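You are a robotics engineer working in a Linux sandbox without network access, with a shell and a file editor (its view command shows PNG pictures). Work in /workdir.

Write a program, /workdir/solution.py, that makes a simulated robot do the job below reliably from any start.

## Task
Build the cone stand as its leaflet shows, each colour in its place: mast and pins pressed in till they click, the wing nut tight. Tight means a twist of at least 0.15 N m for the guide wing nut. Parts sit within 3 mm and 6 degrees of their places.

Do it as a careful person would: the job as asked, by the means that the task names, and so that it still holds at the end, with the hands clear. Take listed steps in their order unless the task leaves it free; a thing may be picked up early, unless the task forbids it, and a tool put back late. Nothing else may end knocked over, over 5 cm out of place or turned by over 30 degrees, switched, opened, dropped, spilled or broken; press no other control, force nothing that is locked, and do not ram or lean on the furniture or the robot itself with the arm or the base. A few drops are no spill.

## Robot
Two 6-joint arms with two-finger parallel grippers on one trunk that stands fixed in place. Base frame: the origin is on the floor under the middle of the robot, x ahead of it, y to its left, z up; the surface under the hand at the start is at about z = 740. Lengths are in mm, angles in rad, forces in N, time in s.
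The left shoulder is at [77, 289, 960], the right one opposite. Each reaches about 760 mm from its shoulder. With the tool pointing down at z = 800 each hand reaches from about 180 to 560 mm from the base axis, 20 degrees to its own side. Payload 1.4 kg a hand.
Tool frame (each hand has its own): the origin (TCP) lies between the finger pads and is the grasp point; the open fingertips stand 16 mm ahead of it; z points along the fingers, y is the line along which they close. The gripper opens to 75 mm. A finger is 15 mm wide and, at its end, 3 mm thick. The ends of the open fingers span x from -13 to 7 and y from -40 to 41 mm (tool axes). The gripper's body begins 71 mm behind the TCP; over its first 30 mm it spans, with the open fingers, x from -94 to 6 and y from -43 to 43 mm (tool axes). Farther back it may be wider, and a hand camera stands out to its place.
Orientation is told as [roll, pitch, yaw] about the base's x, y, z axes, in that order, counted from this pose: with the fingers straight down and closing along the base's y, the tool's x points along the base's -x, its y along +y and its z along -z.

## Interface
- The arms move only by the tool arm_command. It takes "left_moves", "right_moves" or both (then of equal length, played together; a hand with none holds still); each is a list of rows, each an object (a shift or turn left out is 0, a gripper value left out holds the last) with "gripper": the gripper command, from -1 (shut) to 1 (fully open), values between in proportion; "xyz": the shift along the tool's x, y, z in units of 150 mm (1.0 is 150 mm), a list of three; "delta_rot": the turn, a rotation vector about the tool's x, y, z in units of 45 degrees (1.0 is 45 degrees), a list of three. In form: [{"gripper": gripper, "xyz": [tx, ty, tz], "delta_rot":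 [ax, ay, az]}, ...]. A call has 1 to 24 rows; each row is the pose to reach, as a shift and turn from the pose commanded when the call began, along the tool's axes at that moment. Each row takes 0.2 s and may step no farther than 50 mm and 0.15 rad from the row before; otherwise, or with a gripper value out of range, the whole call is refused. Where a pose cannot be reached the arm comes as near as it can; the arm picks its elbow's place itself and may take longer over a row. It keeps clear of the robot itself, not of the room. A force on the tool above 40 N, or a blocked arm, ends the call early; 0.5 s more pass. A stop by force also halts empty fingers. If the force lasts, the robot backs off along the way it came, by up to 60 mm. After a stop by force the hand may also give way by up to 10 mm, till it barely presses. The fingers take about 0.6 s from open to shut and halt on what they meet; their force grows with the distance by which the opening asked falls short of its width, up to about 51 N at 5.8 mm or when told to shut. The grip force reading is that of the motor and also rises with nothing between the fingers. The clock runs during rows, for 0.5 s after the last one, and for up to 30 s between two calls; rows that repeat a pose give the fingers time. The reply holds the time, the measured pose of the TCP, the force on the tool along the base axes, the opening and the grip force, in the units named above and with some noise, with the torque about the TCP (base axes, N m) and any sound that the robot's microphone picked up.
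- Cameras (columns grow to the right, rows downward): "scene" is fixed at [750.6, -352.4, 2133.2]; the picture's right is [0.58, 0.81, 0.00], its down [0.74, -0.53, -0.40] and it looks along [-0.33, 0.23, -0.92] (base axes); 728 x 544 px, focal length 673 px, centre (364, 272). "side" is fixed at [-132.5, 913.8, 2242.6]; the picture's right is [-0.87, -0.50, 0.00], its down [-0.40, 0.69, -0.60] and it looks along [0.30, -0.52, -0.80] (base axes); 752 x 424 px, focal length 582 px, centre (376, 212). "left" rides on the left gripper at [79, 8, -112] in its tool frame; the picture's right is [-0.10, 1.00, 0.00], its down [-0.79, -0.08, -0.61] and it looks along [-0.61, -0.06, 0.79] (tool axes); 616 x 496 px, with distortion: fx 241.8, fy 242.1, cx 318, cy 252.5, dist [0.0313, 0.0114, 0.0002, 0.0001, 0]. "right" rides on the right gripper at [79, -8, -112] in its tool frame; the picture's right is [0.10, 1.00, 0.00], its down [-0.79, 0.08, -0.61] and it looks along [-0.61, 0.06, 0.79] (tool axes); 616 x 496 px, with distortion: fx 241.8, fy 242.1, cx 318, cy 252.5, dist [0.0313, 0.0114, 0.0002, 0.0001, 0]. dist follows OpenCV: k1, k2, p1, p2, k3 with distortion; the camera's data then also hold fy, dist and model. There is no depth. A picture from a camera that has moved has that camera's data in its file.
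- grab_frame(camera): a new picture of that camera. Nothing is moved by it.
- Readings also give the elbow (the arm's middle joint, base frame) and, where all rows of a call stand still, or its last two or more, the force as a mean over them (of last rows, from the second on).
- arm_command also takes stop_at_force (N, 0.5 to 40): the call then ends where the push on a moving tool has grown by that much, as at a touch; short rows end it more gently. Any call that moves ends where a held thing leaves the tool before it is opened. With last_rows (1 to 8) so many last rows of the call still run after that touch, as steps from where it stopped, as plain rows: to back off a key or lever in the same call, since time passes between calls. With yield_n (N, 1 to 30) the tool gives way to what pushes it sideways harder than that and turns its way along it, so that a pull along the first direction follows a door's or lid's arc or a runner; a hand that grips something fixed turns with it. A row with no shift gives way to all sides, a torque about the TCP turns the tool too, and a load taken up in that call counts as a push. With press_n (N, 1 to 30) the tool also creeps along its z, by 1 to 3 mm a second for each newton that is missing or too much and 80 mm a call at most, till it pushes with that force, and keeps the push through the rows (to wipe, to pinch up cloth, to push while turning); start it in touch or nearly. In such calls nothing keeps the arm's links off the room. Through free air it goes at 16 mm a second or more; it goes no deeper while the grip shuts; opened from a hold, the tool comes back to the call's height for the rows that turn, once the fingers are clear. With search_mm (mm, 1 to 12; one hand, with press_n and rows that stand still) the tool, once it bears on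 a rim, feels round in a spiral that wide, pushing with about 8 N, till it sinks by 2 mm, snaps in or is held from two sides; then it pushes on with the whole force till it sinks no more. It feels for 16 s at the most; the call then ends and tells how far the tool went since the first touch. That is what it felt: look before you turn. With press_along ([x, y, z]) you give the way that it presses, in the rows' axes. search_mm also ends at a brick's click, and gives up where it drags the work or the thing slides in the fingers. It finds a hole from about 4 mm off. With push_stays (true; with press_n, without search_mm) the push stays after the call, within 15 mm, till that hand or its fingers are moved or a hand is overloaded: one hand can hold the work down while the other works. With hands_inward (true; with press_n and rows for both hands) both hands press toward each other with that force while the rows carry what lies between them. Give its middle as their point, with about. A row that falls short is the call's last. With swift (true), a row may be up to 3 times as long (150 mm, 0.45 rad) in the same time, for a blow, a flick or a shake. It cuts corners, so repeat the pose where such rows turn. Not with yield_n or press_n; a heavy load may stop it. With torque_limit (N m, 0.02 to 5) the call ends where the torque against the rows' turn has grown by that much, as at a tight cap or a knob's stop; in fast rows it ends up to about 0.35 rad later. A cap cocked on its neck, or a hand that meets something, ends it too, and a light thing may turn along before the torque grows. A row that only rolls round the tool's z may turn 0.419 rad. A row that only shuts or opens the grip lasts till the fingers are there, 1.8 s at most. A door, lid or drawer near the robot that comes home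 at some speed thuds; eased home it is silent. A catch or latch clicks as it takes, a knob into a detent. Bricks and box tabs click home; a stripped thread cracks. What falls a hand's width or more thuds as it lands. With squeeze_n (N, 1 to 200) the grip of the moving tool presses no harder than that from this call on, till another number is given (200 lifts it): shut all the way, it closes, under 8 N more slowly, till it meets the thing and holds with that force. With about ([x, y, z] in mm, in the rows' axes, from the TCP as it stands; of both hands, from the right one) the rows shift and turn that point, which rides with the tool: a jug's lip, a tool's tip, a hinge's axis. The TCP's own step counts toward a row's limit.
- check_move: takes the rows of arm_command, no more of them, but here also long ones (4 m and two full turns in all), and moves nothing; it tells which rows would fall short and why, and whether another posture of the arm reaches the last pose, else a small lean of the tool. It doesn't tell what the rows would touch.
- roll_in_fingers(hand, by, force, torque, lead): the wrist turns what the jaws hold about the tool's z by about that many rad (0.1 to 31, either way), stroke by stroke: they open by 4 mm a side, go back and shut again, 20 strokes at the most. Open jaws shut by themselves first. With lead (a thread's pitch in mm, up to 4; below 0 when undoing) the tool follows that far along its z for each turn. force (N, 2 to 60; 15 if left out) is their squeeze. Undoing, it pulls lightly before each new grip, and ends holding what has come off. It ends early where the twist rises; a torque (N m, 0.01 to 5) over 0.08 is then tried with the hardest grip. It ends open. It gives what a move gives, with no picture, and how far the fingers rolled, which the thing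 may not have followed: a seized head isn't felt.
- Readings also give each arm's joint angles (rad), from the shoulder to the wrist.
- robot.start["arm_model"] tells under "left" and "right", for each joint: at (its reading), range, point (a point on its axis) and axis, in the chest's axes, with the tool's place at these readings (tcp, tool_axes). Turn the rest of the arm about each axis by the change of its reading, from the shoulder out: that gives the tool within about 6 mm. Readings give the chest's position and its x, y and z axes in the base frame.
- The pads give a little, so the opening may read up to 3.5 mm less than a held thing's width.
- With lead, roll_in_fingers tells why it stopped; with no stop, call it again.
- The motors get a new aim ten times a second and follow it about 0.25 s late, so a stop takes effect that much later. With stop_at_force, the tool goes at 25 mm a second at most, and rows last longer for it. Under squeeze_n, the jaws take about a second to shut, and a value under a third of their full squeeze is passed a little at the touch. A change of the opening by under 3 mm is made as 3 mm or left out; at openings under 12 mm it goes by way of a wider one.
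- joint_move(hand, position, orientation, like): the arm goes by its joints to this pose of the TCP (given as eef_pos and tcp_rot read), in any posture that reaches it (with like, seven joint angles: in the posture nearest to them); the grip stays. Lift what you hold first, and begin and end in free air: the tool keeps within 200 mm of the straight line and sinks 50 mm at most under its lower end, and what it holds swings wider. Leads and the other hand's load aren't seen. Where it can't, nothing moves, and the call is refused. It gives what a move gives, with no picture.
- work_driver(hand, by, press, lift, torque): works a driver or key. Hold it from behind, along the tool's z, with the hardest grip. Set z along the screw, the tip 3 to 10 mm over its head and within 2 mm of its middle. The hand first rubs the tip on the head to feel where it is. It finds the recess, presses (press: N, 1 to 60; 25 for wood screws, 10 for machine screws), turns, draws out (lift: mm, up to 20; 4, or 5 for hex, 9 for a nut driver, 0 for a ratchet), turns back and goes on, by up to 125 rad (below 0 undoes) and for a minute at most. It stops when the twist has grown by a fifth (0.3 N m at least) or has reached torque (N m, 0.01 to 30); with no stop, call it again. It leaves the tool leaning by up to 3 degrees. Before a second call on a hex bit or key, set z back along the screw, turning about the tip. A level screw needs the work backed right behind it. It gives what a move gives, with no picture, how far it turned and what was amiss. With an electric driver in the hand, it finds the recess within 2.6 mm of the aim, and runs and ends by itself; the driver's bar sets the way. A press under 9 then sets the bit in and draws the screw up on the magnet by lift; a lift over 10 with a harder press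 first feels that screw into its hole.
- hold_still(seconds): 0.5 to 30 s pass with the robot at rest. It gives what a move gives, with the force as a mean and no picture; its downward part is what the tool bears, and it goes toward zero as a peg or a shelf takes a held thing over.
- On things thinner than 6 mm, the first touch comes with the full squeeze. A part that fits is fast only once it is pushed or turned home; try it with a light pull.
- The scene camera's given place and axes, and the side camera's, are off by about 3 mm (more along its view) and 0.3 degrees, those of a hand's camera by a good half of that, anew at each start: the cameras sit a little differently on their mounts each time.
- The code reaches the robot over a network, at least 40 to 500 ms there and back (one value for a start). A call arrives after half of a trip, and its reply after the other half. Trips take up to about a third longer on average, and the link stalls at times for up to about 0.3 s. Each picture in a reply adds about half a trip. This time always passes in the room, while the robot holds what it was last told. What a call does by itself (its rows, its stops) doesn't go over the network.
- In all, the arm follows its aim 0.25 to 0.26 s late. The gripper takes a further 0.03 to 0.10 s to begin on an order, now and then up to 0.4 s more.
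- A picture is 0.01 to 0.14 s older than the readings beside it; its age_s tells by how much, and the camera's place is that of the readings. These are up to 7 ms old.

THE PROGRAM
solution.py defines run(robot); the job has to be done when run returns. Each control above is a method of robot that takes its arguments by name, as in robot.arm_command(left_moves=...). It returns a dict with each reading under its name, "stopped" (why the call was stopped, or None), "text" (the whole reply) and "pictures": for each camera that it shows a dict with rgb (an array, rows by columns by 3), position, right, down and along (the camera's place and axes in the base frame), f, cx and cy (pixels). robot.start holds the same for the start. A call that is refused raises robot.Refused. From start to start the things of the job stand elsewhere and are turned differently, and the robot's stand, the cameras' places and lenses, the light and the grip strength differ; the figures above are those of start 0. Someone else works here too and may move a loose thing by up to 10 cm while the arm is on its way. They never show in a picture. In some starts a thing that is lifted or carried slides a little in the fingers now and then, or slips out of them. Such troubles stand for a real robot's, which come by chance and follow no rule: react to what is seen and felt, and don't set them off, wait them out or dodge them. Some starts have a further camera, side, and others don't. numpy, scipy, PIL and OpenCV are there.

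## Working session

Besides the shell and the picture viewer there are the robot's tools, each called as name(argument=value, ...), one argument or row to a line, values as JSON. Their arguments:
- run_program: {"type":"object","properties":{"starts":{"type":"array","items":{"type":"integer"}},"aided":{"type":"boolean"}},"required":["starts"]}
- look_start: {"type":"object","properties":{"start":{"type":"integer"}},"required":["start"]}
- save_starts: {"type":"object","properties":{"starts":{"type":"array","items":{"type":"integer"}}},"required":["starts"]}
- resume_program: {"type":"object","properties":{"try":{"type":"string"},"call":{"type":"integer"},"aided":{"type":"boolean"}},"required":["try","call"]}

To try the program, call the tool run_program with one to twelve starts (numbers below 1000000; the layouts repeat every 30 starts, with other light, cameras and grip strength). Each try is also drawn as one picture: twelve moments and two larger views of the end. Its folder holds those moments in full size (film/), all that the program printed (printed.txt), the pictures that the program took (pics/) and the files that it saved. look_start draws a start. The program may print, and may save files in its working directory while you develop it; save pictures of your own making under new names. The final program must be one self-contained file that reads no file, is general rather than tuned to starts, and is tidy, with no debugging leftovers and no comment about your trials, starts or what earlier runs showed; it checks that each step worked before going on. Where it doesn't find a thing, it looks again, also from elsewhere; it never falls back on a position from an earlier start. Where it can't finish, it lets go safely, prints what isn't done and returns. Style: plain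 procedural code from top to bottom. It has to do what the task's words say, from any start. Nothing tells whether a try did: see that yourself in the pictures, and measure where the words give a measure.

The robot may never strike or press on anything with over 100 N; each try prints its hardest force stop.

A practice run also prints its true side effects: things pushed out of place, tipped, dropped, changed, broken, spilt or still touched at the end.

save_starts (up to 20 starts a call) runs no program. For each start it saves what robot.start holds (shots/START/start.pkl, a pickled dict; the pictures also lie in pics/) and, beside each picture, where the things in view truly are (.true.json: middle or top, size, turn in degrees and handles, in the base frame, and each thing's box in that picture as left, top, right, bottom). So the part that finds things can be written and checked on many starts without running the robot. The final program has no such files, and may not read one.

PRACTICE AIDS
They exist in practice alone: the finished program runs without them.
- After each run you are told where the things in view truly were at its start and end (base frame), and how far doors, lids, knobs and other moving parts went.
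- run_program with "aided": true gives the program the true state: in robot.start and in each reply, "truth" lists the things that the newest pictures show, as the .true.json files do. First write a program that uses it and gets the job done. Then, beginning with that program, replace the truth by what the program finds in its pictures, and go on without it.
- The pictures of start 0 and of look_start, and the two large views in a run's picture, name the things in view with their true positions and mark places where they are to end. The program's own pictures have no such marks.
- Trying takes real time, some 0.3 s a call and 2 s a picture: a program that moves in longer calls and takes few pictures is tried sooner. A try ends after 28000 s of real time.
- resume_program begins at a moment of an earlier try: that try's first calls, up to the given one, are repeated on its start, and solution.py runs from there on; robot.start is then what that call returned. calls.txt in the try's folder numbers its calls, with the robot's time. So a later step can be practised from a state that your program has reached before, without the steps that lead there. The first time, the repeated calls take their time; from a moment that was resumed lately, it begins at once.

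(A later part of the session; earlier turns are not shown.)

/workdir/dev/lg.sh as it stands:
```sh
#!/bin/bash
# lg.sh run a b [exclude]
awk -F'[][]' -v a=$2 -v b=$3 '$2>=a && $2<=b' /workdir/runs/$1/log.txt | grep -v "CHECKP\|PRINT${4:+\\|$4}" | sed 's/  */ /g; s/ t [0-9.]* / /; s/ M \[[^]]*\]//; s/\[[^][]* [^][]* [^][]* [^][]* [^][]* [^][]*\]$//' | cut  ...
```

View /tmp/s.png

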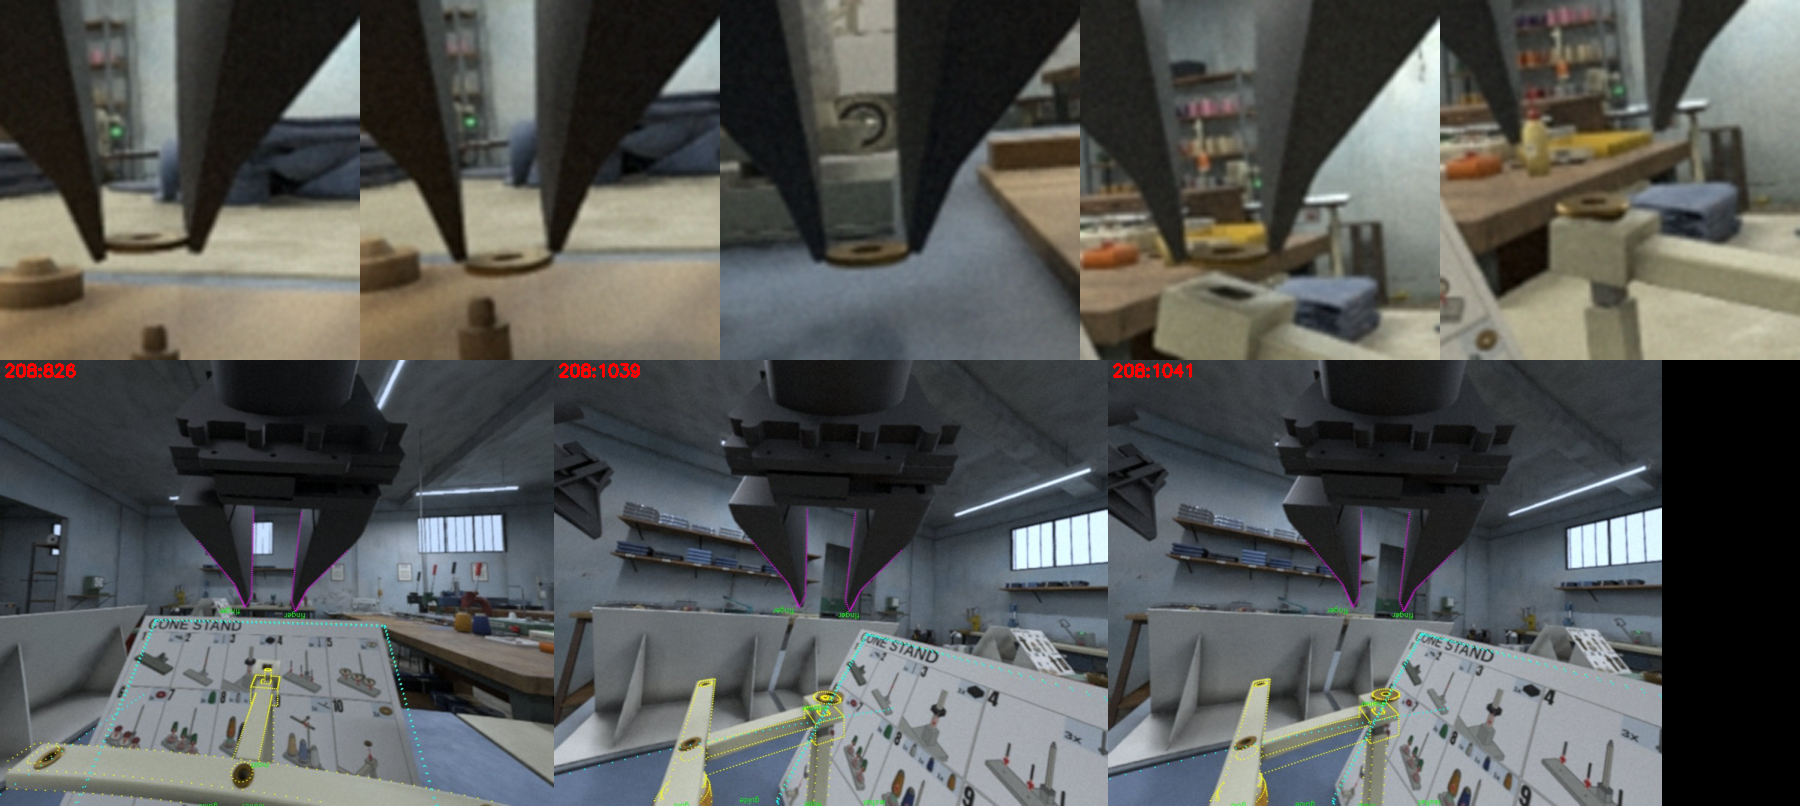

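```bash
cd /workdir; cat src/g_job.py
```

```text
# ---------------------------------------------------------------- picking up

def set_grip(arm, opening, **options):
    return command(arm, (arm.q + arm.lead)[None], opening, **options)


def grasp_pose(hold):
    """The tool's pose for this hold, and whether the fingertips are on the floor in it."""
    how, T = hold.how, pose(hold.thing)
    tool = T @ hold.pick @ how.poses[hold.grip]
    lift = floor_lift(hold.thing, T, tool, how.openings[hold.grip])
    return shift(z=lift) @ tool, lift > 1


def plumb(arm):
    """The turn between the fingers that makes the tool's z point down."""
    up = pose(arm.tool)[Z]
    return turn(Y, np.arctan2(-up[X], -up[Z]))


def find_load(arm, pictures):
    """Follows a load that has slid between the fingers, most likely straight down, or has swung between their tips."""
    thing, pivot = arm.load, shift(*arm.grip_point) @ plumb(arm)
    across, down = np.mgrid[-24:25:2, -24:35:1.5].reshape(2, -1)
    angles = np.arange(-90, 91, 3) * DEG
    tried = pivot @ np.vstack([shift(across, 0, down), turn(Y, angles)]) @ inverse(pivot) @ thing.local
    handicaps = np.r_[np.minimum(abs(down) / 50, 0.08) + np.minimum(abs(across) / 40, 0.22), 0.14 + 0 * angles]
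    skins = apply(tried, thing.model.skin)
    held = ((abs(skins[..., X] + 3) < 12) & (abs(skins[..., Z]) < 16) & (abs(skins[..., Y]) > 0.4 * arm.width - 2)).any(1)
    for picture in pictures:
        mark_taken(picture, ())
    scores = match(pictures, thing.model, pose(arm.tool) @ tried, 1.5) - handicaps - ~held
    log('  load %.2f' % scores.max(), show(tried[scores.argmax()] @ inverse(thing.local)))
    if handicaps[scores.argmax()] and scores.max() > 0.25:
        thing.local = tried[scores.argmax()]
        loosen(thing, doubt((2, 0, 2), (0, 3, 0)), inverse(thing.local) @ pivot)


def check_load(arm, pictures=None):
    """Looks where the thing sits in the fingers, in which it may have slid, and at what lies round it.
    Of several pictures only the last is new. Returns the pictures."""
    thing, gripped = arm.load, inverse(arm.nominal)
    pictures = pictures or photograph(arm.hand)
    loosen(thing, doubt((0.25, 0.1, 0.25), (0.1, 0.3, 0.2)), gripped)
    quality, amount = fit(pictures[-1:], [thing], trial=True).get(thing, (1, 0))
    if quality < 0.6:
        kept = thing.local
        find_load(arm, pictures)
        if arm.squeeze < 0.4 and colour_match(pictures[0], thing.model, pose(thing)[None])[0] < -0.3:
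            slipped(arm)
        rocking, pivot = min(1.5, 30 / thing.model.radius), gripped @ shift(*arm.grip_point) @ plumb(arm)
        score = home_in(thing, pictures, doubt((1, 0.3, 3), (rocking, 5, rocking)), pivot)
        verdict = fit(pictures[-1:], [thing], trial=True).get(thing, (0, 0))
        if np.prod(verdict) < quality * amount:
            thing.local = kept
        if thing.kind in ('pad', 'washer', 'nut') and len(pictures) == 1 and amount > 20 and world.variety < 1:
            if score < 0.3 and max(quality, verdict[0]) < 0.5:
                thing.local, arm.proper = kept, False
            arm.proper &= abs(pose_step(thing.local @ gripped)[4]) < 25 * DEG
    review(pictures[-1:])
    log('in hand', show(thing.local @ gripped), sig(thing, arm.tool))
    return pictures


def shows_nearby(thing, picture):
    """Whether a thing whose edges are not quite where they should be is there after all, or is only hidden."""
    if fit([picture], [thing], trial=True).get(thing, (0, 0))[1] < 12:
        return True
    home_in(thing, [picture], doubt((2, 2, 0.5), (1, 1, 200 / thing.model.radius)), level_axes(thing))
    quality, amount = fit([picture], [thing]).get(thing, (0, 0))
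    return amount > 8 and quality + 0.25 * max(colour_match(picture, thing.model, pose(thing)[None])[0], 0) > 0.5


def give_up_on(arm, thing, why):
    """Takes the hand away while the thing's place is still roughly known."""
    try:
        fold(arm)
    finally:
        lose(thing, why)


def stand_off(arm, tool):
    """Where the hand comes from and goes to: straight back or, if it has no room for that, more upward or outward."""
    back, outward = -tool[:3, Z], unit((tool[:3, 3] - SHOULDER[arm.hand]) * (1, 1, 0))
    ways = np.vstack([np.linspace(back, (0, 0, 1), 4), back + 0.3 * outward, back + (0.3, 0, 0)])
    ends = shift(*(REACH_IN * unit(ways)).T) @ tool
    room = np.minimum(reach_room(arm, ends), -0.01)
    ends = ends[room == room.max()]
    return ends[np.argmax(np.minimum(hand_gaps(arm, ends, arm.opening, other=False, berth=4), -2))]


def close_on(hold):
    """Reaches for the thing, keeping an eye on it, and shuts the fingers on it."""
    thing, arm, how = hold.thing, hold.arm, hold.how
    world.work = thing
    make_way(arm)
    arm.opening = opening = how.openings[hold.grip]
    planned, on_floor = grasp_pose(hold)
    travel(arm, joints_at(arm, stand_off(arm, planned)), opening)
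    for back in (14, 2):
        picture, = photograph(arm.hand)
        seen = review([picture])
        log('moved', show(inverse(planned) @ grasp_pose(hold)[0]), sig(thing, arm.tool))
        if thing not in seen and not thing.built and not shows_nearby(thing, picture):
            give_up_on(arm, thing, 'is not where it was')
        if np.linalg.norm(pose_step(inverse(planned) @ grasp_pose(hold)[0]) / doubt(8, 10)) > 1:
            raise Trouble(f'the {thing.kind} has moved')
        glide(arm, grasp_pose(hold)[0] @ shift(z=-back))
    settle(arm, grasp_pose(hold)[0], np.zeros(3), np.array([1.8, 1.8, how.leeway]), int(8 / how.leeway))
    if np.linalg.norm((pose(arm.tool) - grasp_pose(hold)[0])[:3, 3]) > 6:
        draw_back(arm, opening)
        raise Trouble(f'the hand does not get to the {thing.kind}')
    if on_floor:
        glide(arm, shift(z=-2) @ grasp_pose(hold)[0], 3, touching=True)
    arm.width, arm.nominal = how.widths[hold.grip], inverse(how.poses[hold.grip])
    arm.grip_point, arm.proper = np.array([0, 0, how.aheads[hold.grip]]), how.costs[hold.grip] < MAKESHIFT
    log('off', show(inverse(grasp_pose(hold)[0]) @ pose(arm.tool)))
    if how.pinch:
        set_grip(arm, arm.width + 2)
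    set_grip(arm, how.pinch, squeeze_n=how.squeeze)


def draw_back(arm, opening):
    set_grip(arm, opening)
    glide(arm, stand_off(arm, pose(arm.tool)), 7)


def grasp(hold):
    thing, arm, how = hold.thing, hold.arm, hold.how
    close_on(hold)
    if not -4 < arm.opening - (how.pinch or arm.width) < 2.5:
        draw_back(arm, how.openings[hold.grip])
        give_up_on(arm, thing, 'was missed by the fingers')
    arm.load, thing.model = thing, MODELS.get('held ' + thing.kind, thing.model)
    attach(thing, arm.tool, hold.pick)
    loosen(thing, doubt((0.4, 3, 0.4), (5, 0.5, 3)), inverse(arm.nominal))
    return arm


def pick_up(hold):
    """Lifts the thing clear, and farther if it has slid down in the fingers on the way."""
    thing, arm = hold.thing, grasp(hold)
    wanted = middle_of(thing)[Z] + lift_for(thing)
    glide(arm, shift(z=lift_for(thing)) @ pose(arm.tool), 5)
    thing.perch, thing.caught = None, False
    assume(thing, arm.tool, arm.nominal, doubt((50, 0.3, 50), (0.7, 90, 1)), inverse(arm.nominal))
    check_load(arm)
    if middle_of(thing)[Z] < wanted - 8:
        glide(arm, shift(z=wanted - middle_of(thing)[Z]) @ pose(arm.tool), 5)
        check_load(arm)
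    return arm


def let_go(arm):
    """Eases off, opens the fingers and draws them back."""
    push(arm, 0)
    thing, arm.load = arm.load, None
    attach(thing, None)
    thing.model = MODELS[thing.kind]
    draw_back(arm, arm.width + LET_GO)
    return thing


def lay_down(arm, T):
    travel(arm, joints_at(arm, shift(z=20) @ T @ inverse(arm.load.local)))
    check_load(arm)
    for height in (6, -1):
        glide(arm, shift(z=height) @ T @ inverse(arm.load.local), 4, touching=height < 0)
    return let_go(arm)


def look_after(thing):
    """Looks how a thing that was laid down has come to rest."""
    thing.last_seen = middle_of(thing)
    if thing.kind not in ('mast', 'guide') or not look_closely(thing)[1]:
        examine(thing, thing.last_seen, 30)


def hold_for_laying(arm, T, caution):
    return present_hold(arm, T, HANDLING[arm.load.kind].alike, [shift(z=25)], min(caution, 0.5))


def put_away(arm):
    """Lays the load on the first free spot that the hand can bring it to."""
    places = [poses[0] for spot in free_spots(arm.load) for poses in resting_poses(arm.load, spot)]
    for caution in CAUTIONS[1:]:
        for T in places:
            hold = hold_for_laying(arm, T, caution)
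            if hold:
                return lay_down(arm, T @ hold.turn)
    raise Trouble(f'there is no place to lay the {arm.load.kind} down')


def judge_anew(arm):
    """Forgets how the load seemed to sit in the fingers, and looks at it again with the cameras of both hands."""
    log('ANEW', show(arm.load.local @ inverse(arm.nominal)))
    put(arm.load, arm.nominal, doubt(1, 1), arm.tool)
    fold(arm)
    watch(arm)


def draw_closer(dish):
    """Drags a dish toward the robot, with the shut fingers pressed lightly on its floor."""
    hold, steps = hold_in_place(dish, DISH_FLOOR), 40 * round_about(16)
    gaps = ball_gaps(None, apply(pose(dish), dish.model.skin) + steps[:, None], 0.0, (dish, *known('table')), other=False)
    step = steps[np.argmax(4 * np.minimum(gaps, 10) + steps @ unit(SHOULDER[hold.arm.hand] - middle_of(dish)))]
    log('DRAG', step, gaps, show(grasp_pose(hold)[0]))
    close_on(hold)
    push(hold.arm, 4, 3)
    glide(hold.arm, shift(*step) @ pose(hold.arm.tool), 4, touching=True, force=4)
    push(hold.arm, 0)
    dish.local, dish.misses = shift(*step) @ dish.local, 2
    glide(hold.arm, shift(z=25) @ pose(hold.arm.tool))


def fetch(seat):
    """Picks a part up. If there is no way to it, the things there are looked for anew.
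    Failing that, it is dragged closer or taken askew."""
    for count in range(3):
        parts = take_stock(seat.kind)
        hold, middle = plan_pick(parts, seat), middle_of(parts[0])
        log('PLAN', seat.kind, hold and (hold.arm.hand, int(hold.grip), '%.1f' % hold.cost, show(grasp_pose(hold)[0])))
        if hold:
            return pick_up(hold)
        if count == 0:
            for other in known(*LOOSE, seat.kind):
                if not (other.built or other.caught) and np.linalg.norm(middle_of(other) - middle) < 100:
                    hunt(other, everywhere=False)
        elif seat.kind == 'dish' and not parts[0].caught:
            draw_closer(parts[0])
        elif seat.kind in ('collar', 'holder', 'washer', 'nut'):
            return pick_up(hold_in_place(parts[0], askew(HANDLING[seat.kind])))
    raise Trouble(f'no way to take the {seat.kind} to its place')


def take(seat):
    """Gets a part into a hand that can bring it to the seat, by way of the table if need be.
    Returns the arm, and notes in the seat by which turn it suits the grip."""
    for count in range(4):
        arm = next((arm for arm in world.arms.values() if arm.load), None) or fetch(seat)
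        onward = arm.proper and present_hold(arm, seat_pose(seat), seat.turns[arm.hand], seat.moves, 0)
        if onward:
            seat.turn = onward.turn
            return arm
        plans = (plan_stop(arm.load, lambda T, _: hold_for_laying(arm, T, caution), seat, caution) for caution in CAUTIONS)
        hold, T = next(filter(None, plans), (None, None))
        if arm.proper and not hold and count % 2 == 0:
            judge_anew(arm)
            continue
        log('STOP', hold and show(T))
        look_after(lay_down(arm, T @ hold.turn) if hold else put_away(arm))
    raise Trouble(f'no good grip on the {seat.kind}')


# ---------------------------------------------------------------- putting in place

# A soft arm slides forward as it meets something, so the aims close round a seat begin behind it.
ASIDE = np.vstack([[0, 0, 0], 1.4 * round_about(6)[[3, 4, 2, 5, 1, 0]],
                   2.8 * round_about(10)[[5, 7, 3, 6, 4, 8, 2, 9, 1, 0]]])[:, :2] - (0.6, 0)


def tool_over(arm, seat, height, aside=(0, 0)):
    """The tool's pose that holds its load so high over the seat."""
    return seat_pose(seat) @ shift(*aside, height) @ seat.turn @ inverse(arm.load.local)


def tip_of(thing):
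    return np.array([[0, 0, thing.model.skin[:, Z].min()]])


def offset_from(seat, thing):
    """Where the thing's lower end is, counted from where it belongs."""
    return (apply(inverse(seat_pose(seat)) @ pose(thing), tip_of(thing)) - tip_of(thing))[0]


def aim(arm, seat, height, aside=(0, 0), slack=0.8):
    settle(arm, tool_over(arm, seat, height, aside), apply(arm.load.local, tip_of(arm.load))[0], np.array([slack, slack, 2.5]))


def check_grip(arm, seat):
    """Looks at the load, and from the side too if it has slid.
    One that no longer sits well is lifted clear, to be taken anew."""
    before = apply(arm.load.local, tip_of(arm.load))
    check_load(arm)
    if arm.proper and np.linalg.norm(apply(arm.load.local, tip_of(arm.load)) - before) > 3:
        log('SLID')
        watch(arm)
        make_way(arm)
    if not arm.proper:
        draw_out(arm, seat, 35)
        raise Trouble(f'the {seat.kind} sits badly in the fingers')


def hover(arm, seat):
    """Brings the load over its seat, and down to just above where it enters."""
    height = HANDLING[seat.kind].entry
    make_way(arm)
    travel(arm, joints_at(arm, tool_over(arm, seat, height + 16)))
    for above, slack in ((8, 3.0), (4, HANDLING[seat.kind].slack)):
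        check_grip(arm, seat)
        log('rel', offset_from(seat, arm.load), sig(arm.load, seat.parent))
        if np.linalg.norm(offset_from(seat, arm.load)[:2]) > 25:
            raise Trouble('the stand has moved')
        aim(arm, seat, height + above, ASIDE[0], slack)
    checkpoint('above ' + arm.load.kind)


def seen_from(arm, point):
    return unit(pose(world.cameras[arm.hand])[:3, 3] - point)


def watch(arm):
    """Looks at the load with the hand's own camera, and then at its lower end from the side with that of the other hand."""
    own = check_load(arm)
    point = apply(pose(arm.load), tip_of(arm.load))[0]
    picture = look_at(world.arms[OTHER[arm.hand]], point, 150, [seen_from(arm, point)], steep=0.4)
    if picture:
        check_load(arm, own + [picture])


def sink(arm, seat, aside, force, bottom=-1.0):
    """Slides the load down as far as a push of this force takes it. Returns its height over the seat."""
    height, drift = offset_from(seat, arm.load)[Z], aside
    entry, stray = HANDLING[seat.kind].entry, HANDLING[seat.kind].stray
    drop = max(height - entry, 1.5) + 2.5
    while height > bottom:
        drop = min(height - bottom + 3, drop)
        glide(arm, tool_over(arm, seat, height - drop, aside + np.clip((drift - aside) / 2, -1, 1)), 4, touching=True)
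        free = height - offset_from(seat, arm.load)[Z] > 0.6 * drop
        if not free:
            push(arm, force, 1)
        if not free and force > 5:
            push(arm, 0)
        before, (*drift, height) = height, offset_from(seat, arm.load)
        drop = 5 if height > entry - 4 else 15 if free and height > 25 else 10
        log('   sink', np.r_[drift, height])
        if min(np.linalg.norm(drift), np.linalg.norm(drift - aside)) > stray:
            return entry
        if before - height < 2:
            break
    return height


def lower(arm, seat, enough, force=3.0, bottom=-1.0):
    """Lowers the load to its seat. Where it catches, it is lifted a little and tried again close by,
    allowing for how far it has landed from the aim so far."""
    droop, miss = arm.droop, np.zeros(2)
    height = sink(arm, seat, ASIDE[0], force, bottom)
    for count, aside in enumerate(ASIDE):
        set_droop(arm, droop)
        if height < enough:
            make_way(arm)
            return
        glide(arm, shift(z=height + 5 - offset_from(seat, arm.load)[Z]) @ pose(arm.tool), 4, touching=True)
        check_load(arm)
        if count in (0, 3, 7, 12):
            loosen(seat.parent, doubt(0, (0.7, 0.7, 0)) * (seat.parent is not world.base))
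            watch(arm)
            log('rel', offset_from(seat, arm.load), sig(arm.load, seat.parent))
        aim(arm, seat, offset_from(seat, arm.load)[Z], aside - miss, 0.6)
        height = sink(arm, seat, aside - miss, force, bottom)
        miss = np.clip(0.9 * miss + 0.3 * (offset_from(seat, arm.load)[:2] - aside), -3, 3)
    draw_out(arm, seat)
    raise Trouble(f'the {seat.kind} does not go into its place')


def draw_out(arm, seat, spare=12):
    glide(arm, shift(z=HANDLING[seat.kind].entry + spare - offset_from(seat, arm.load)[Z]) @ pose(arm.tool), 5)


def find_caught(thing, seat, pictures):
    """Looks for a part that has caught somewhere over its seat, so that it can be taken off again."""
    heights = np.repeat(np.arange(2, HANDLING[seat.kind].entry + 8, 2.0), 150)
    steps = world.random.normal(size=(len(heights), 6)) * doubt((2, 2, 1), (10, 10, 0))
    tried = shift(z=heights) @ seat.local @ step_pose(steps)
    for picture in pictures:
        mark_taken(picture, ())
    put(thing, tried[match(pictures, thing.model, pose(seat.parent) @ tried, 2).argmax()], doubt(1, 3), seat.parent)
    score = home_in(thing, pictures, doubt(1.5, (5, 5, 1)))
    quality, amount = fit(pictures[-1:], [thing]).get(thing, (0, 0))
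    log('CAUGHT?', '%.2f/%.0f' % (quality, amount), show(inverse(seat_pose(seat)) @ pose(thing)))
    attach(thing, None)
    thing.caught = score > 0.25 and quality > 0.53 and amount > 20
    return thing.caught


def confirm(arm, thing, seat, clicked=False):
    """Checks that the thing has come to rest in its seat: by its edges in one picture, or else by its colour in several.
    From then on it is a landmark."""
    loose = doubt((2, 2, 4), 0.7) if seat.kind in CONE_COLOURS else doubt((0.6, 0.6, 4), 1.5)
    sigmas = doubt((0.4, 0.4, 0.5), 1) if clicked else loose
    pictures, colours, clear_view = [], [], False
    for steep in (None, 0.8, 0.5):
        put(thing, seat.local, sigmas, seat.parent)
        picture = look_from_near(middle_of(thing), 170, steep=steep) if steep else photograph(arm.hand)[0]
        if not picture:
            continue
        mark_taken(picture, ())
        pictures.append(picture)
        colours.append(colour_match(picture, thing.model, pose(thing)[None])[0])
        home_in(thing, [picture], sigmas)
        quality, amount = fit([picture]).get(thing, (0, 0))
        log('CONFIRM', thing.kind, '%.2f/%.0f %.2f' % (quality, amount, colours[-1]), show(inverse(seat_pose(seat)) @ pose(thing)), sig(thing, seat.parent))
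        if quality > 0.53 and amount > 20 and np.linalg.norm(offset_from(seat, thing)) < 5 and (clicked or colours[-1] > -0.8):
            break
        clear_view |= amount > 60
    else:
        if (clear_view or np.mean(colours) < -0.1) and not clicked:
            if find_caught(thing, seat, pictures):
                raise Trouble(f'the {seat.kind} has caught on its way down')
            lose(thing, 'has not come to rest in its place')
        put(thing, seat.local, sigmas, seat.parent)
    thing.built, thing.perch = True, None
    return thing


def after_slip(seat):
    """Looks after a part that has left the fingers over its seat. Returns the part if it has slid into place."""
    (arm, thing), world.slip = world.slip, None
    if np.linalg.norm((thing.last_seen - seat_pose(seat)[:3, 3])[:2]) > 20:
        return None
    draw_back(arm, arm.width + LET_GO)
    if thing.kind == 'nut':
        return None
    if thing.kind in ('mast', 'pin'):
        thing.perch = Record(parent=seat.parent, local=shift(z=5) @ seat.local @ seat.turn)
        return None
    return confirm(arm, thing, seat)


# ---------------------------------------------------------------- the steps

COLLAR_SLIDE = 156.0


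def press_home(arm, seat, clicks):
    """Presses ever harder till one more click is heard."""
    for force in (13, 17, 21, 25, 29, 33):
        if world.clicks > clicks or push(arm, force)['stopped']:
            break
        if world.clicks == clicks and offset_from(seat, arm.load)[Z] < -13:
            push(arm, 0)
            if offset_from(seat, arm.load)[Z] < -5:
                draw_out(arm, seat)
                check_load(arm)
                raise Trouble(f'the {seat.kind} has given way in the fingers')


def press_in(seat):
    """Mast and pins. One that does not click is left standing in its socket, and pressed again with a fresh grip."""
    arm = take(seat)
    hover(arm, seat)
    if seat.kind == 'mast':
        watch(arm)
        aim(arm, seat, HANDLING['mast'].entry + 4, ASIDE[0])
    clicks = world.clicks
    lower(arm, seat, 0.72 * HANDLING[seat.kind].entry, 8, 5)
    for count in range(3):
        press_home(arm, seat, clicks)
        thing = let_go(arm)
        if world.clicks > clicks:
            return confirm(arm, thing, seat, clicked=True)
        checkpoint('no click')
        thing.perch = Record(parent=seat.parent, local=shift(z=5) @ seat.local)
        put_on_perch(thing)
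        hold = count < 2 and plan_pick([thing], seat)
        if not hold:
            break
        arm = grasp(hold)
        world.variety += 0.4
    raise Trouble(f'the {seat.kind} does not click')


def slip_on(seat):
    """Parts that only have to be slid down to their seat."""
    how = HANDLING[seat.kind]
    low = make_seat(seat.kind, seat.parent, shift(z=how.short) @ seat.local)
    arm = take(low)
    hover(arm, low)
    if how.short:
        glide(arm, tool_over(arm, low, 11), 8)
        check_grip(arm, low)
        aim(arm, low, 8, ASIDE[0])
    lower(arm, low, how.enough)
    return confirm(arm, let_go(arm), seat)


def set_cone(seat):
    """A cone has play on its holder, so it is watched from two sides, and set down anew till it stands in the middle."""
    arm = take(seat)
    hover(arm, seat)
    lower(arm, seat, SPOOL.enough, bottom=13)
    loosen(arm.load, doubt((1, 0, 0.5), (0, 1.5, 0)), inverse(arm.nominal))
    watch(arm)
    make_way(arm)
    for slack in (1.3, 1.5, 1.8, 2.1):
        aim(arm, seat, 4.5)
        lower(arm, seat, SPOOL.enough, bottom=1.5)
        if np.linalg.norm(offset_from(seat, arm.load)[:2]) < slack:
            break
    thing = confirm(arm, let_go(arm), seat)
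    assume(thing, seat.parent, seat.local, doubt((50, 50, 0.5), (0.3, 0.3, 90)))
    picture = look_from_near(middle_of(thing), 200, [seen_from(arm, middle_of(thing))], steep=0.6)
    if picture:
        fit([picture])
    log('CENTRED', offset_from(seat, thing))
    if np.linalg.norm(offset_from(seat, thing)[:2]) > 2.0 + 0.25 * world.variety ** 2:
        attach(thing, None)
        thing.built, thing.caught = False, True
        raise Trouble(f'the {seat.kind} cone stands off the middle')
    return thing


def slide_collar(seat):
    """The hand can only follow the collar down the mast if it leans well back. So it lets the collar turn in a light grip."""
    collar = next(thing for thing in world.things if thing.kind == 'collar')
    leaning = np.array([hold[0] for hold in grips([(0, 0, 9)], range(56, 80, 2), 10, 26, 0)])
    top = make_seat('collar', seat.parent, shift(z=COLLAR_SLIDE) @ seat.local)

    def way_down(arm, T, spin, stop):
        """The leaning grip with the most room from the top of the mast to so high over the seat, or None."""
        costs = holds_at(arm, collar, T @ shift(z=stop), spin[None], shift(z=np.linspace(20, COLLAR_SLIDE - stop, 5)),
                         leaning, np.full(len(leaning), 26 + LET_GO), 0.5).costs
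        return leaning[costs.argmin()] if np.isfinite(costs.min()) else None

    for stop in (0, 15, 30, 60):
        top.turns = {hand: np.array([spin for spin in spins(4) if way_down(arm, seat_pose(seat), spin, stop) is not None])
                     for hand, arm in world.arms.items()}
        if any(np.isfinite(holds.costs).any() for holds in seat_holds(collar, top, 0.5).values()):
            break
    arm = take(top)
    hover(arm, top)
    lower(arm, top, 8, 5)
    low = make_seat('collar', seat.parent, shift(z=stop) @ seat.local)
    low.turn = top.turn
    grip = way_down(arm, seat_pose(seat), low.turn, stop)
    if grip is None:
        draw_out(arm, top)
        raise Trouble('no room to lead the collar down')
    log('stop', stop, 'grip', show(grip), 'had', show(inverse(collar.local)))
    set_grip(arm, 0, squeeze_n=4)
    pivot = shift(*arm.grip_point)
    lean = pose_step(collar.local @ grip)[4]
    glide(arm, pose(arm.tool) @ pivot @ turn(Y, lean) @ inverse(pivot), 5, touching=True)
    collar.local, arm.nominal = pivot @ turn(Y, -lean) @ inverse(pivot) @ collar.local, inverse(grip)
    loosen(collar, doubt((1.5, 0, 1.5), (0, 3, 0)), grip)
    check_load(arm)
    log('rel', offset_from(low, collar))
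    checkpoint('pivoted')
    lower(arm, low, 25)
    return confirm(arm, let_go(arm), seat)
```

```bash
cd /workdir; W=150 dev/lg.sh 053_start208 806 828
```

```text
[806] l 18 [543.0, 169.7, 1066.5] F [-4.6, 0.0, -1.1] w 55.1 0.1
[807] fit left guid:0.83/89
[807] in hand [-0.8 -0.2 -0.6] [0.1 0.2 0.4] 
[807] rel [ 1.97 3.1 56.67] 
[807] off [2.54 3.12 0.01]
[808] r 3 [571.8, 2.4, 1055.3] F [-2.8, -2.9, -0.9] w 19.1 59.3
[808] off [ 1.68 1.93 13.94]
[809] r 4 [573.3, 0.9, 1075.7] F [1.3, 0.7, 0.0] w 19.1 59.5
[809] off [ 2.61 2.63 34.78]
[810] r 8 [572.6, 1.2, 1074.3] F [2.3, 1.3, -1.2] w 19.1 59.3 right hand out of reach, approached as far as the arm can: row 1 (row 1: the arm is stre
[811] r 19 [570.1, 0.6, 1023.6] F [0.1, 1.7, 1.0] w 19.1 59.0
[811] sink [-0.79 0.01 38.31]
[812] r 3 [570.9, 0.1, 1027.7] F [-3.6, -2.6, -2.1] w 19.1 59.0
[813] r 4 [564.5, -3.3, 1011.1] F [3.9, 3.8, 1.7] w 19.1 58.8
[813] sink [-7.63 -3.39 25.82]
[814] r 4 [570.9, 1.2, 1007.3] F [3.9, 3.1, 1.9] w 19.1 58.8
[814] sink [-0.81 0.9 22.55]
[815] r 3 [570.5, 2.6, 1005.5] F [0.4, -0.4, -0.4] w 19.1 59.3
[816] r 4 [570.2, -0.2, 1000.1] F [2.2, 1.8, 0.6] w 19.1 58.7
[816] sink [-2.21 0.38 14.55]
[817] r 4 [571.6, 2.1, 996.7] F [5.3, 3.9, 3.0] w 19.1 59.2
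[818] r 4 [570.9, -0.0, 993.3] F [2.1, 1.6, 0.8] w 19.1 59.1
[818] sink [-1.02 -0.17 7.8 ]
[819] r 4 [571.5, 1.0, 985.1] F [5.4, 4.2, 3.3] w 19.1 59.1
[819] sink [-0.01 0.14 -0.39]
[820] r 2 [571.8, 0.0, 985.2] F [4.3, 4.0, 3.7] w 19.1 59.1
[821] r 4 [571.5, -1.0, 984.4] F [4.0, 3.8, 3.6] w 19.1 59.3
[821] sink [-0.69 -0.59 -1.03]
[822] l 18 [301.7, 396.0, 1142.2] F [1.2, -1.6, -0.2] w 55.1 0.0
[823] r 6 [572.4, -0.8, 1004.0] F [5.9, 4.8, 1.7] w 19.1 59.1
[824] r 1 [571.9, -0.8, 1003.0] F [-2.8, -2.5, -1.9] w 28.1 0.1
[825] r 7 [539.6, -4.3, 1054.6] F [5.4, 3.4, 2.4] w 28.1 0.1
[826] home guide 0.45 gain 0.12 
[826] fit right guid:0.54/281
[826] CONFIRM guide 0.54/281 0.44 [-0.7 1.4 0.8] [ 0.5 -3.9 -2.9] 
[826] STEP washer
[827] fit scene guid:0.64/205
[827] PLAN washer ('left', 16, '1.5', '[ 336.6 -279.9 767.8] [-178.4 50.5 120.9]')
[828] r 19 [309.7, -393.8, 1143.4] F [1.8, 1.0, 2.7] w 28.1 0.1
```

```bash
cd /workdir; cat src/d_motion.py
```

```text
# ---------------------------------------------------------------- room to move

def gaps_to(thing, centres, radii):
    """The gap between a thing and each ball."""
    shape = thing.model
    local = apply(inverse(pose(thing)), centres)
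    gaps = np.linalg.norm(local - shape.middle, axis=-1) - shape.radius
    near = gaps - radii < 40
    gaps[near] = np.maximum.reduceat(local[near] @ shape.planes[:, :3].T - shape.planes[:, 3], shape.firsts, 1).min(1)
    return gaps - radii


def own_gaps(arm, joints, opening):
    """The room that is left before the robot, going by its readings, keeps the hand off its trunk or upper arm."""
    frames, balls = links(arm.hand, readings_for(arm, joints), shift(*SHOULDER[arm.hand])), hand_balls(arm.hand, opening)
    hand = apply(frames[6], balls[:, :3])
    own = np.concatenate([apply(frames[0], COLUMN), apply(frames[1], LINK_BALLS[1][:, :3])], 1)
    to_trunk = gaps_to(*known('trunk'), hand, balls[:, 3] + np.where(balls[:, X] > 20, 1, 12)).min(1)
    to_arm = (np.linalg.norm(hand[:, ::-2, None] - own[:, None], axis=3).min(2) - balls[::-2, 3]).min(1) - 52
    return np.minimum(to_trunk, to_arm) - world.shyness


def hand_gaps(arm, tools, opening, skip=(), other=True, berth=5.0):
    """The room round the hand and arm at each of these reachable tool poses. All but the fingers get a berth."""
    balls, joints = hand_balls(arm.hand, opening), joints_at(arm, tools)
    balls[2 * len(FINGER_BALLS):, 3] += berth
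    centres, radii = arm_balls(true_links(arm, joints))
    centres, radii = np.concatenate([apply(tools, balls[:, :3]), centres], 1), np.r_[balls[:, 3], radii + berth]
    return np.minimum(own_gaps(arm, joints, opening) + 8 - 2 * berth, ball_gaps(arm, centres, radii, skip, other))


def ball_gaps(arm, centres, radii, skip=(), other=True):
    gaps = np.full(len(centres), 40.0)
    low, high = centres.min((0, 1)) - 100, centres.max((0, 1)) + 100
    for thing in known():
        middle = apply(pose(thing), thing.model.middle[None])[0]
        if thing not in skip and np.linalg.norm(np.clip(middle, low, high) - middle) < thing.model.radius:
            gaps = np.minimum(gaps, gaps_to(thing, centres, radii).min(1))
    if other:
        others, sizes = robot_balls(world.arms[OTHER[arm.hand]])
        for centre, size in zip(others, sizes):
            if (centre > low).all() and (centre < high).all():
                gaps = np.minimum(gaps, (np.linalg.norm(centres - centre, axis=2) - radii).min(1) - size - 8)
    return gaps


def path_gaps(arm, joints):
    """The room round the arm and what it holds at each of these true joint angles."""
    tools = true_links(arm, joints)[6] @ arm.tool.local
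    load = arm.load
    gaps = hand_gaps(arm, tools, arm.opening, (load,))
    if load:
        gaps = np.minimum(gaps, ball_gaps(arm, apply(tools @ load.local, load.model.skin), 0.0, (load,)))
    return gaps


def reach_room(arm, tools):
    """The joints need room both as they read and as they stand. Where a stretched elbow makes the two differ much,
    the arm's errors no longer follow their model."""
    read = readings_for(arm, joints_at(arm, tools))
    real = solve_joints(arm.hand, inverse(shift(*SHOULDER[arm.hand])) @ tools @ inverse(arm.tool.local))
    return np.fmin(np.minimum(joint_room(read), joint_room(real) + 0.025), 0.3 - (read - real)[..., 2])


def between(arm, a, b, step, turn_step):
    """Joint angles from a to b, so many that the tool and wrist step no farther than given."""
    tools = links(arm.hand, np.linspace(a, b, 13))[6]
    steps = pose_step(inverse(tools[:-1]) @ tools[1:])
    count = 12 * max(np.linalg.norm(steps[:, :3], axis=1).max() / step, np.linalg.norm(steps[:, 3:], axis=1).max() / turn_step)
    return np.linspace(a, b, int(max(count, abs(b - a).max() / turn_step)) + 2)[1:]


def route(arm, goal, margin=18.0):
    """Corners, as true joint angles, of a free way to the goal. Close to its ends less room will do."""
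    start = true_joints(arm, arm.q)
    ends = np.array([start, goal])
    end_tools, end_gaps = links(arm.hand, ends)[6], path_gaps(arm, ends)

    def free(a, b):
        joints = between(arm, a, b, 14, 0.07)
        apart = inverse(end_tools)[:, None] @ links(arm.hand, joints)[6]
        turns = np.linalg.norm(apart[..., :3, :3] - np.eye(3), axis=(2, 3))
        distances = np.linalg.norm(apart[..., :3, 3], axis=-1) + 40 * turns
        return (path_gaps(arm, joints) > np.minimum(margin, (end_gaps[:, None] - 2 + 0.15 * distances).min(0))).all()

    def exits(end, tool):
        count = 50
        rises = world.random.uniform((-150, -60, 0), (40, 60, 220), (count, 3)) * np.linspace(0.25, 1.2, count)[:, None]
        rises[:4] = (0, 0, 40), (0, 0, 90), (-30, 0, 150), -80 * tool[:3, Z]
        pitches = world.random.uniform(0, 0.6, count) * (np.arange(count) >= 4)
        joints = np.vstack([np.r_[end[0], PARKED[1:]], solve_joints(arm.hand, shift(*rises.T) @ tool @ turn(Y, -pitches))])
        joints = joints[joint_room(joints) > 0.03]
        return joints[path_gaps(arm, joints) > margin / 2][:20]

    if free(start, goal):
        return [goal]
    nodes = np.vstack([ends, exits(start, end_tools[0]), exits(goal, end_tools[1])])
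    lengths = np.linalg.norm(nodes[:, None] - nodes, axis=2) + 0.3
    lengths[0, 1] = lengths[1, 0] = np.inf
    cleared, failures = np.zeros(lengths.shape, bool), np.zeros(len(nodes))
    for _ in range(120):
        distances, previous = dijkstra(lengths + ~cleared * (failures[:, None] + failures), indices=1, return_predecessors=True)
        if np.isinf(distances[0]):
            break
        way = [0]
        while way[-1] != 1:
            way.append(previous[way[-1]])
        for i, j in zip(way, way[1:]):
            if not (cleared[i, j] or free(nodes[i], nodes[j])):
                lengths[i, j] = lengths[j, i] = np.inf
                failures[[i, j]] += 0.3
                break
            cleared[i, j] = cleared[j, i] = True
        else:
            return list(nodes[way[1:]])
    return None


# ---------------------------------------------------------------- moving

FRICTION = np.array([[0.26, 0.1, 0.1, 0.3, 0.36, 0.28], [0, 0.065, 0.045, 0.15, 0, 0]]) * DEG  # idle, and per N m of load
STIFFNESS = np.array([80.0, 80, 80, 10, 10, 10])  # N m per rad
PARKED = np.array([-1.4, -0.5, 1.75, 1.0, np.pi / 2, 0.0])


def in_short_steps(arm, commands):
    """Steps that are too long for one row are halved."""
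    chain = np.vstack([arm.q + arm.lead, commands])
    tools = links(arm.hand, chain)[6]
    steps = pose_step(inverse(tools[:-1]) @ tools[1:])
    long = (np.linalg.norm(steps[:, :3], axis=1) > 48) | (np.linalg.norm(steps[:, 3:], axis=1) > 0.145)
    if not long.any():
        return commands
    return in_short_steps(arm, np.insert(commands, np.flatnonzero(long), (chain[:-1] + chain[1:])[long] / 2, 0))


def rows_for(arm, commands, opening=None):
    """The rows of a call for these joint angles."""
    steps = pose_step(inverse(links(arm.hand, arm.q + arm.lead)[6]) @ links(arm.hand, commands)[6])
    rows = [{'xyz': (step[:3] / 150).tolist(), 'delta_rot': (step[3:] / (np.pi / 4)).tolist()} for step in steps]
    if opening is not None:
        rows[0]['gripper'] = float(np.clip(opening / 37.5 - 1, -1, 1))
    return rows


def lose(thing, why):
    thing.last_seen, thing.misses = pose(thing)[:3, 3], 2
    thing.local, thing.parent, thing.model, thing.caught = None, None, MODELS[thing.kind], False
    for arm in world.arms.values():
        arm.load = None if arm.load is thing else arm.load
    raise Trouble(f'the {thing.kind} {why}')


def slipped(arm):
    world.slip = arm, arm.load
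    lose(arm.load, 'has left the fingers')


def command(arm, commands, opening=None, **options):
    """One call. The lead is how far the command lies beyond the readings."""
    commands = in_short_steps(arm, commands)[:24]
    try:
        reply = note(world.robot.arm_command(**{arm.hand + '_moves': rows_for(arm, commands, opening)}, **options))
    except world.robot.Refused as refusal:
        raise Trouble(f'a move of the {arm.hand} arm was refused ({refusal})')
    world.clicks += 'snap' in reply['text'] or 'click' in reply['text']
    world.shyness = 4.0 if "robot's body" in reply['text'] else world.shyness
    short = re.search(r'out of reach.*?row (\d+)', reply['text'])
    last = min(int(short.group(1)), len(commands)) - 1 if short else -1
    arm.lead = np.zeros(6) if reply['stopped'] else np.clip(commands[last], JOINT_LOW, JOINT_HIGH) - arm.q
    reply['stopped'] = reply['stopped'] or bool(short)
    arm.droop = arm.droop * (not reply['stopped'])
    if arm.load and arm.opening < 0.4 * arm.width:
        slipped(arm)
    return reply


def bearing(arm, q, force):
    """How far each soft joint must be commanded ahead for the gripped point to push straight down with that force."""
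    lever = links(arm.hand, q)[6][:3, :3] @ arm.grip_point
    return jacobian(arm.hand, q).T @ np.r_[0, 0, -force, np.cross(lever, (0, 0, -force))] / 1000 / STIFFNESS


def set_droop(arm, droop):
    """Counts so much of the way from the readings to the command as droop, and the rest as lead."""
    arm.lead, arm.droop = arm.lead + arm.droop - droop, droop


def play(arm, joints, opening=None, touching=False, force=0.0, far=False, **options):
    """Leads the arm through true joint angles, a row each, making up for friction and play. Ends at a stop.
    After a short move in free air, most of what the arm falls short by is put down to its droop."""
    for part in np.array_split(joints, 1 + (len(joints) - 1) // 20):
        before, slack, commands = true_joints(arm, arm.q), arm.slack, []
        frictions = FRICTION[0] + FRICTION[1] * abs(weight_torques(arm.hand, part))
        lead = arm.lead
        for wanted, reading, friction in zip(part, readings_for(arm, part), frictions):
            lead = np.clip(lead + 3 * (wanted - before), -friction, friction)
            slack = np.clip(slack + (wanted - before) / (0.1 * DEG), -1, 1)
            commands.append(reading + lead + arm.errors[2] * (slack - arm.slack) + bearing(arm, reading, force))
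            before = wanted
        reply = command(arm, np.array(commands), opening, **options)
        if reply['stopped']:
            arm.lead *= touching
            break
        if far:
            arm.lead, arm.droop = 0.7 * lead + 0.3 * arm.lead, np.zeros(6)
        elif not touching:
            set_droop(arm, np.clip(arm.droop + 0.7 * (arm.lead - lead), -2 * friction, 2 * friction))
    return reply


def push(arm, force, drop=0.0):
    """Pushes straight down from where the tool is, or from so much lower."""
    goal = arm.q + np.linalg.solve(jacobian(arm.hand, arm.q), (0, 0, -drop, 0, 0, 0)) + bearing(arm, arm.q, force)
    count = min(len(between(arm, arm.q + arm.lead, goal, 12, 0.05)), 20)
    return command(arm, np.vstack([np.linspace(arm.q + arm.lead, goal, count + 1)[1:], goal, goal]))


def travel(arm, goal, opening=None):
    """Goes through free air to true joint angles."""
    for _ in range(3):
        routes = (route(arm, goal, margin) for margin in (18, 12, 7, 7, 3, 3, 1) if np.isfinite(goal).all())
        corners = next(filter(None, routes), None)
        if corners is None:
            raise Trouble(f'no free way for the {arm.hand} arm')
        legs = [between(arm, a, b, 36, 0.11) for a, b in zip([true_joints(arm, arm.q)] + corners, corners)]
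        if not play(arm, np.vstack([np.vstack([leg, leg[-1]]) for leg in legs]), opening, far=True)['stopped']:
            return
    raise Trouble(f'the {arm.hand} arm is held up')


def glide(arm, T, step=10.0, **options):
    """Moves the tool straight to T, or as far that way as the arm reaches."""
    here = pose(arm.tool)
    way = pose_step(inverse(here) @ T)
    count = int(max(np.linalg.norm(way[:3]) / step, np.linalg.norm(way[3:]) / (0.006 * step))) + 1
    joints = joints_at(arm, blend(here, T, np.arange(1, count + 1) / count))
    joints = joints[np.cumprod(joint_room(readings_for(arm, joints)) > -0.04) > 0]
    if not len(joints):
        raise Trouble(f'the {arm.hand} arm cannot reach')
    return play(arm, np.vstack([joints, joints[-1]]), **options)


def settle(arm, T, point, slack, tries=4):
    """Glides to T again and again till a point of the tool is within the slack, given along the base's axes."""
    for count in range(tries):
        off = apply(pose(arm.tool), point[None])[0] - apply(T, point[None])[0]
        log('      off', off)
        if np.linalg.norm(off / slack) < 1 + 0.1 * count:
            return True
        if glide(arm, T, 5)['stopped']:
            break
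    return False


def fold(arm, swing=-0.35):
    """Folds the arm up, swung outward at least so far."""
    if arm.q[0] > swing + 0.1 or abs(arm.q - PARKED)[1:].max() > 0.2:
        travel(arm, np.r_[swing, PARKED[1:]])


def make_way(arm):
    fold(world.arms[OTHER[arm.hand]])


# ---------------------------------------------------------------- looking

def sight_lines_free(eyes, points, arm):
    """For each eye, the share of the points that neither a thing nor this arm hides."""
    starts, ends = np.repeat(eyes, len(points), 0), np.tile(points, (len(eyes), 1))
    hidden = np.any([hidden_by(thing, starts, ends, 0.5) for thing in known()], 0)
    rays = ends - starts
    for centre, radius in zip(*robot_balls(arm)):
        nearest = np.clip(np.sum(rays * (centre - starts), 1) / np.sum(rays * rays, 1), 0, 1)
        hidden |= np.linalg.norm(starts + nearest[:, None] * rays - centre, axis=1) < radius
    return 1 - hidden.reshape(len(eyes), -1).mean(1)


def view_poses(arm, point, distances, pitches):
    """Tool poses from which the hand's camera has the point in the clear part of its picture."""
    yaws, pitches, distances, rises = (a.ravel() for a in np.meshgrid(np.arange(0, 360, 15) * DEG, np.array(pitches) * DEG,
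                                                                    distances, (0.25, 0.6)))
    seen = apply(world.cameras[arm.hand].local, unit(np.c_[0 * rises, -rises, 1 + 0 * rises]) * distances[:, None])
    tools = tool_pose(point, yaws, pitches) @ shift(*-seen.T)
    return tools[reach_room(arm, tools) > 0.08]


def look_at(arm, point, distance=200.0, unlike=(), steep=1.0):
    """Takes a picture of the place from a free spot, if it can from another direction than the given ones."""
    tools = view_poses(arm, point, distance * np.array([1, 1.25, 1.6, 2.1]), (-15, 0, 15, 30, 45, 60))
    if not len(tools):
        return None
    eyes = (tools @ world.cameras[arm.hand].local)[:, :3, 3]
    sights = unit(eyes - point)
    joints = joints_at(arm, tools)
    clear = sight_lines_free(eyes, point + 12 * round_about(4) + (0, 0, 25 * (steep == 1)), world.arms[OTHER[arm.hand]])
    costs = (np.linalg.norm(eyes - point, axis=1) / distance + 1.5 * abs(steep - sights[:, Z])
             + 0.15 * abs(joints - arm.q).max(1) - 2 * clear)
    for direction in unlike:
        costs += 3 * np.maximum(abs(sights @ direction) - 0.5, 0) ** 2 + 6 * np.maximum(sights @ direction - 0.85, 0)
    order = np.argsort(costs)[:400]
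    gaps = path_gaps(arm, joints[order])
    costs[order] += np.clip(25 - gaps, 0, None) / 10
    for i in sorted(order[gaps > 15], key=costs.__getitem__)[:5]:
        if route(arm, joints[i]):
            travel(arm, joints[i])
            picture, = photograph(arm.hand)
            aim_roughly(picture)
            picture.direction = sights[i]
            return picture
    return None
```

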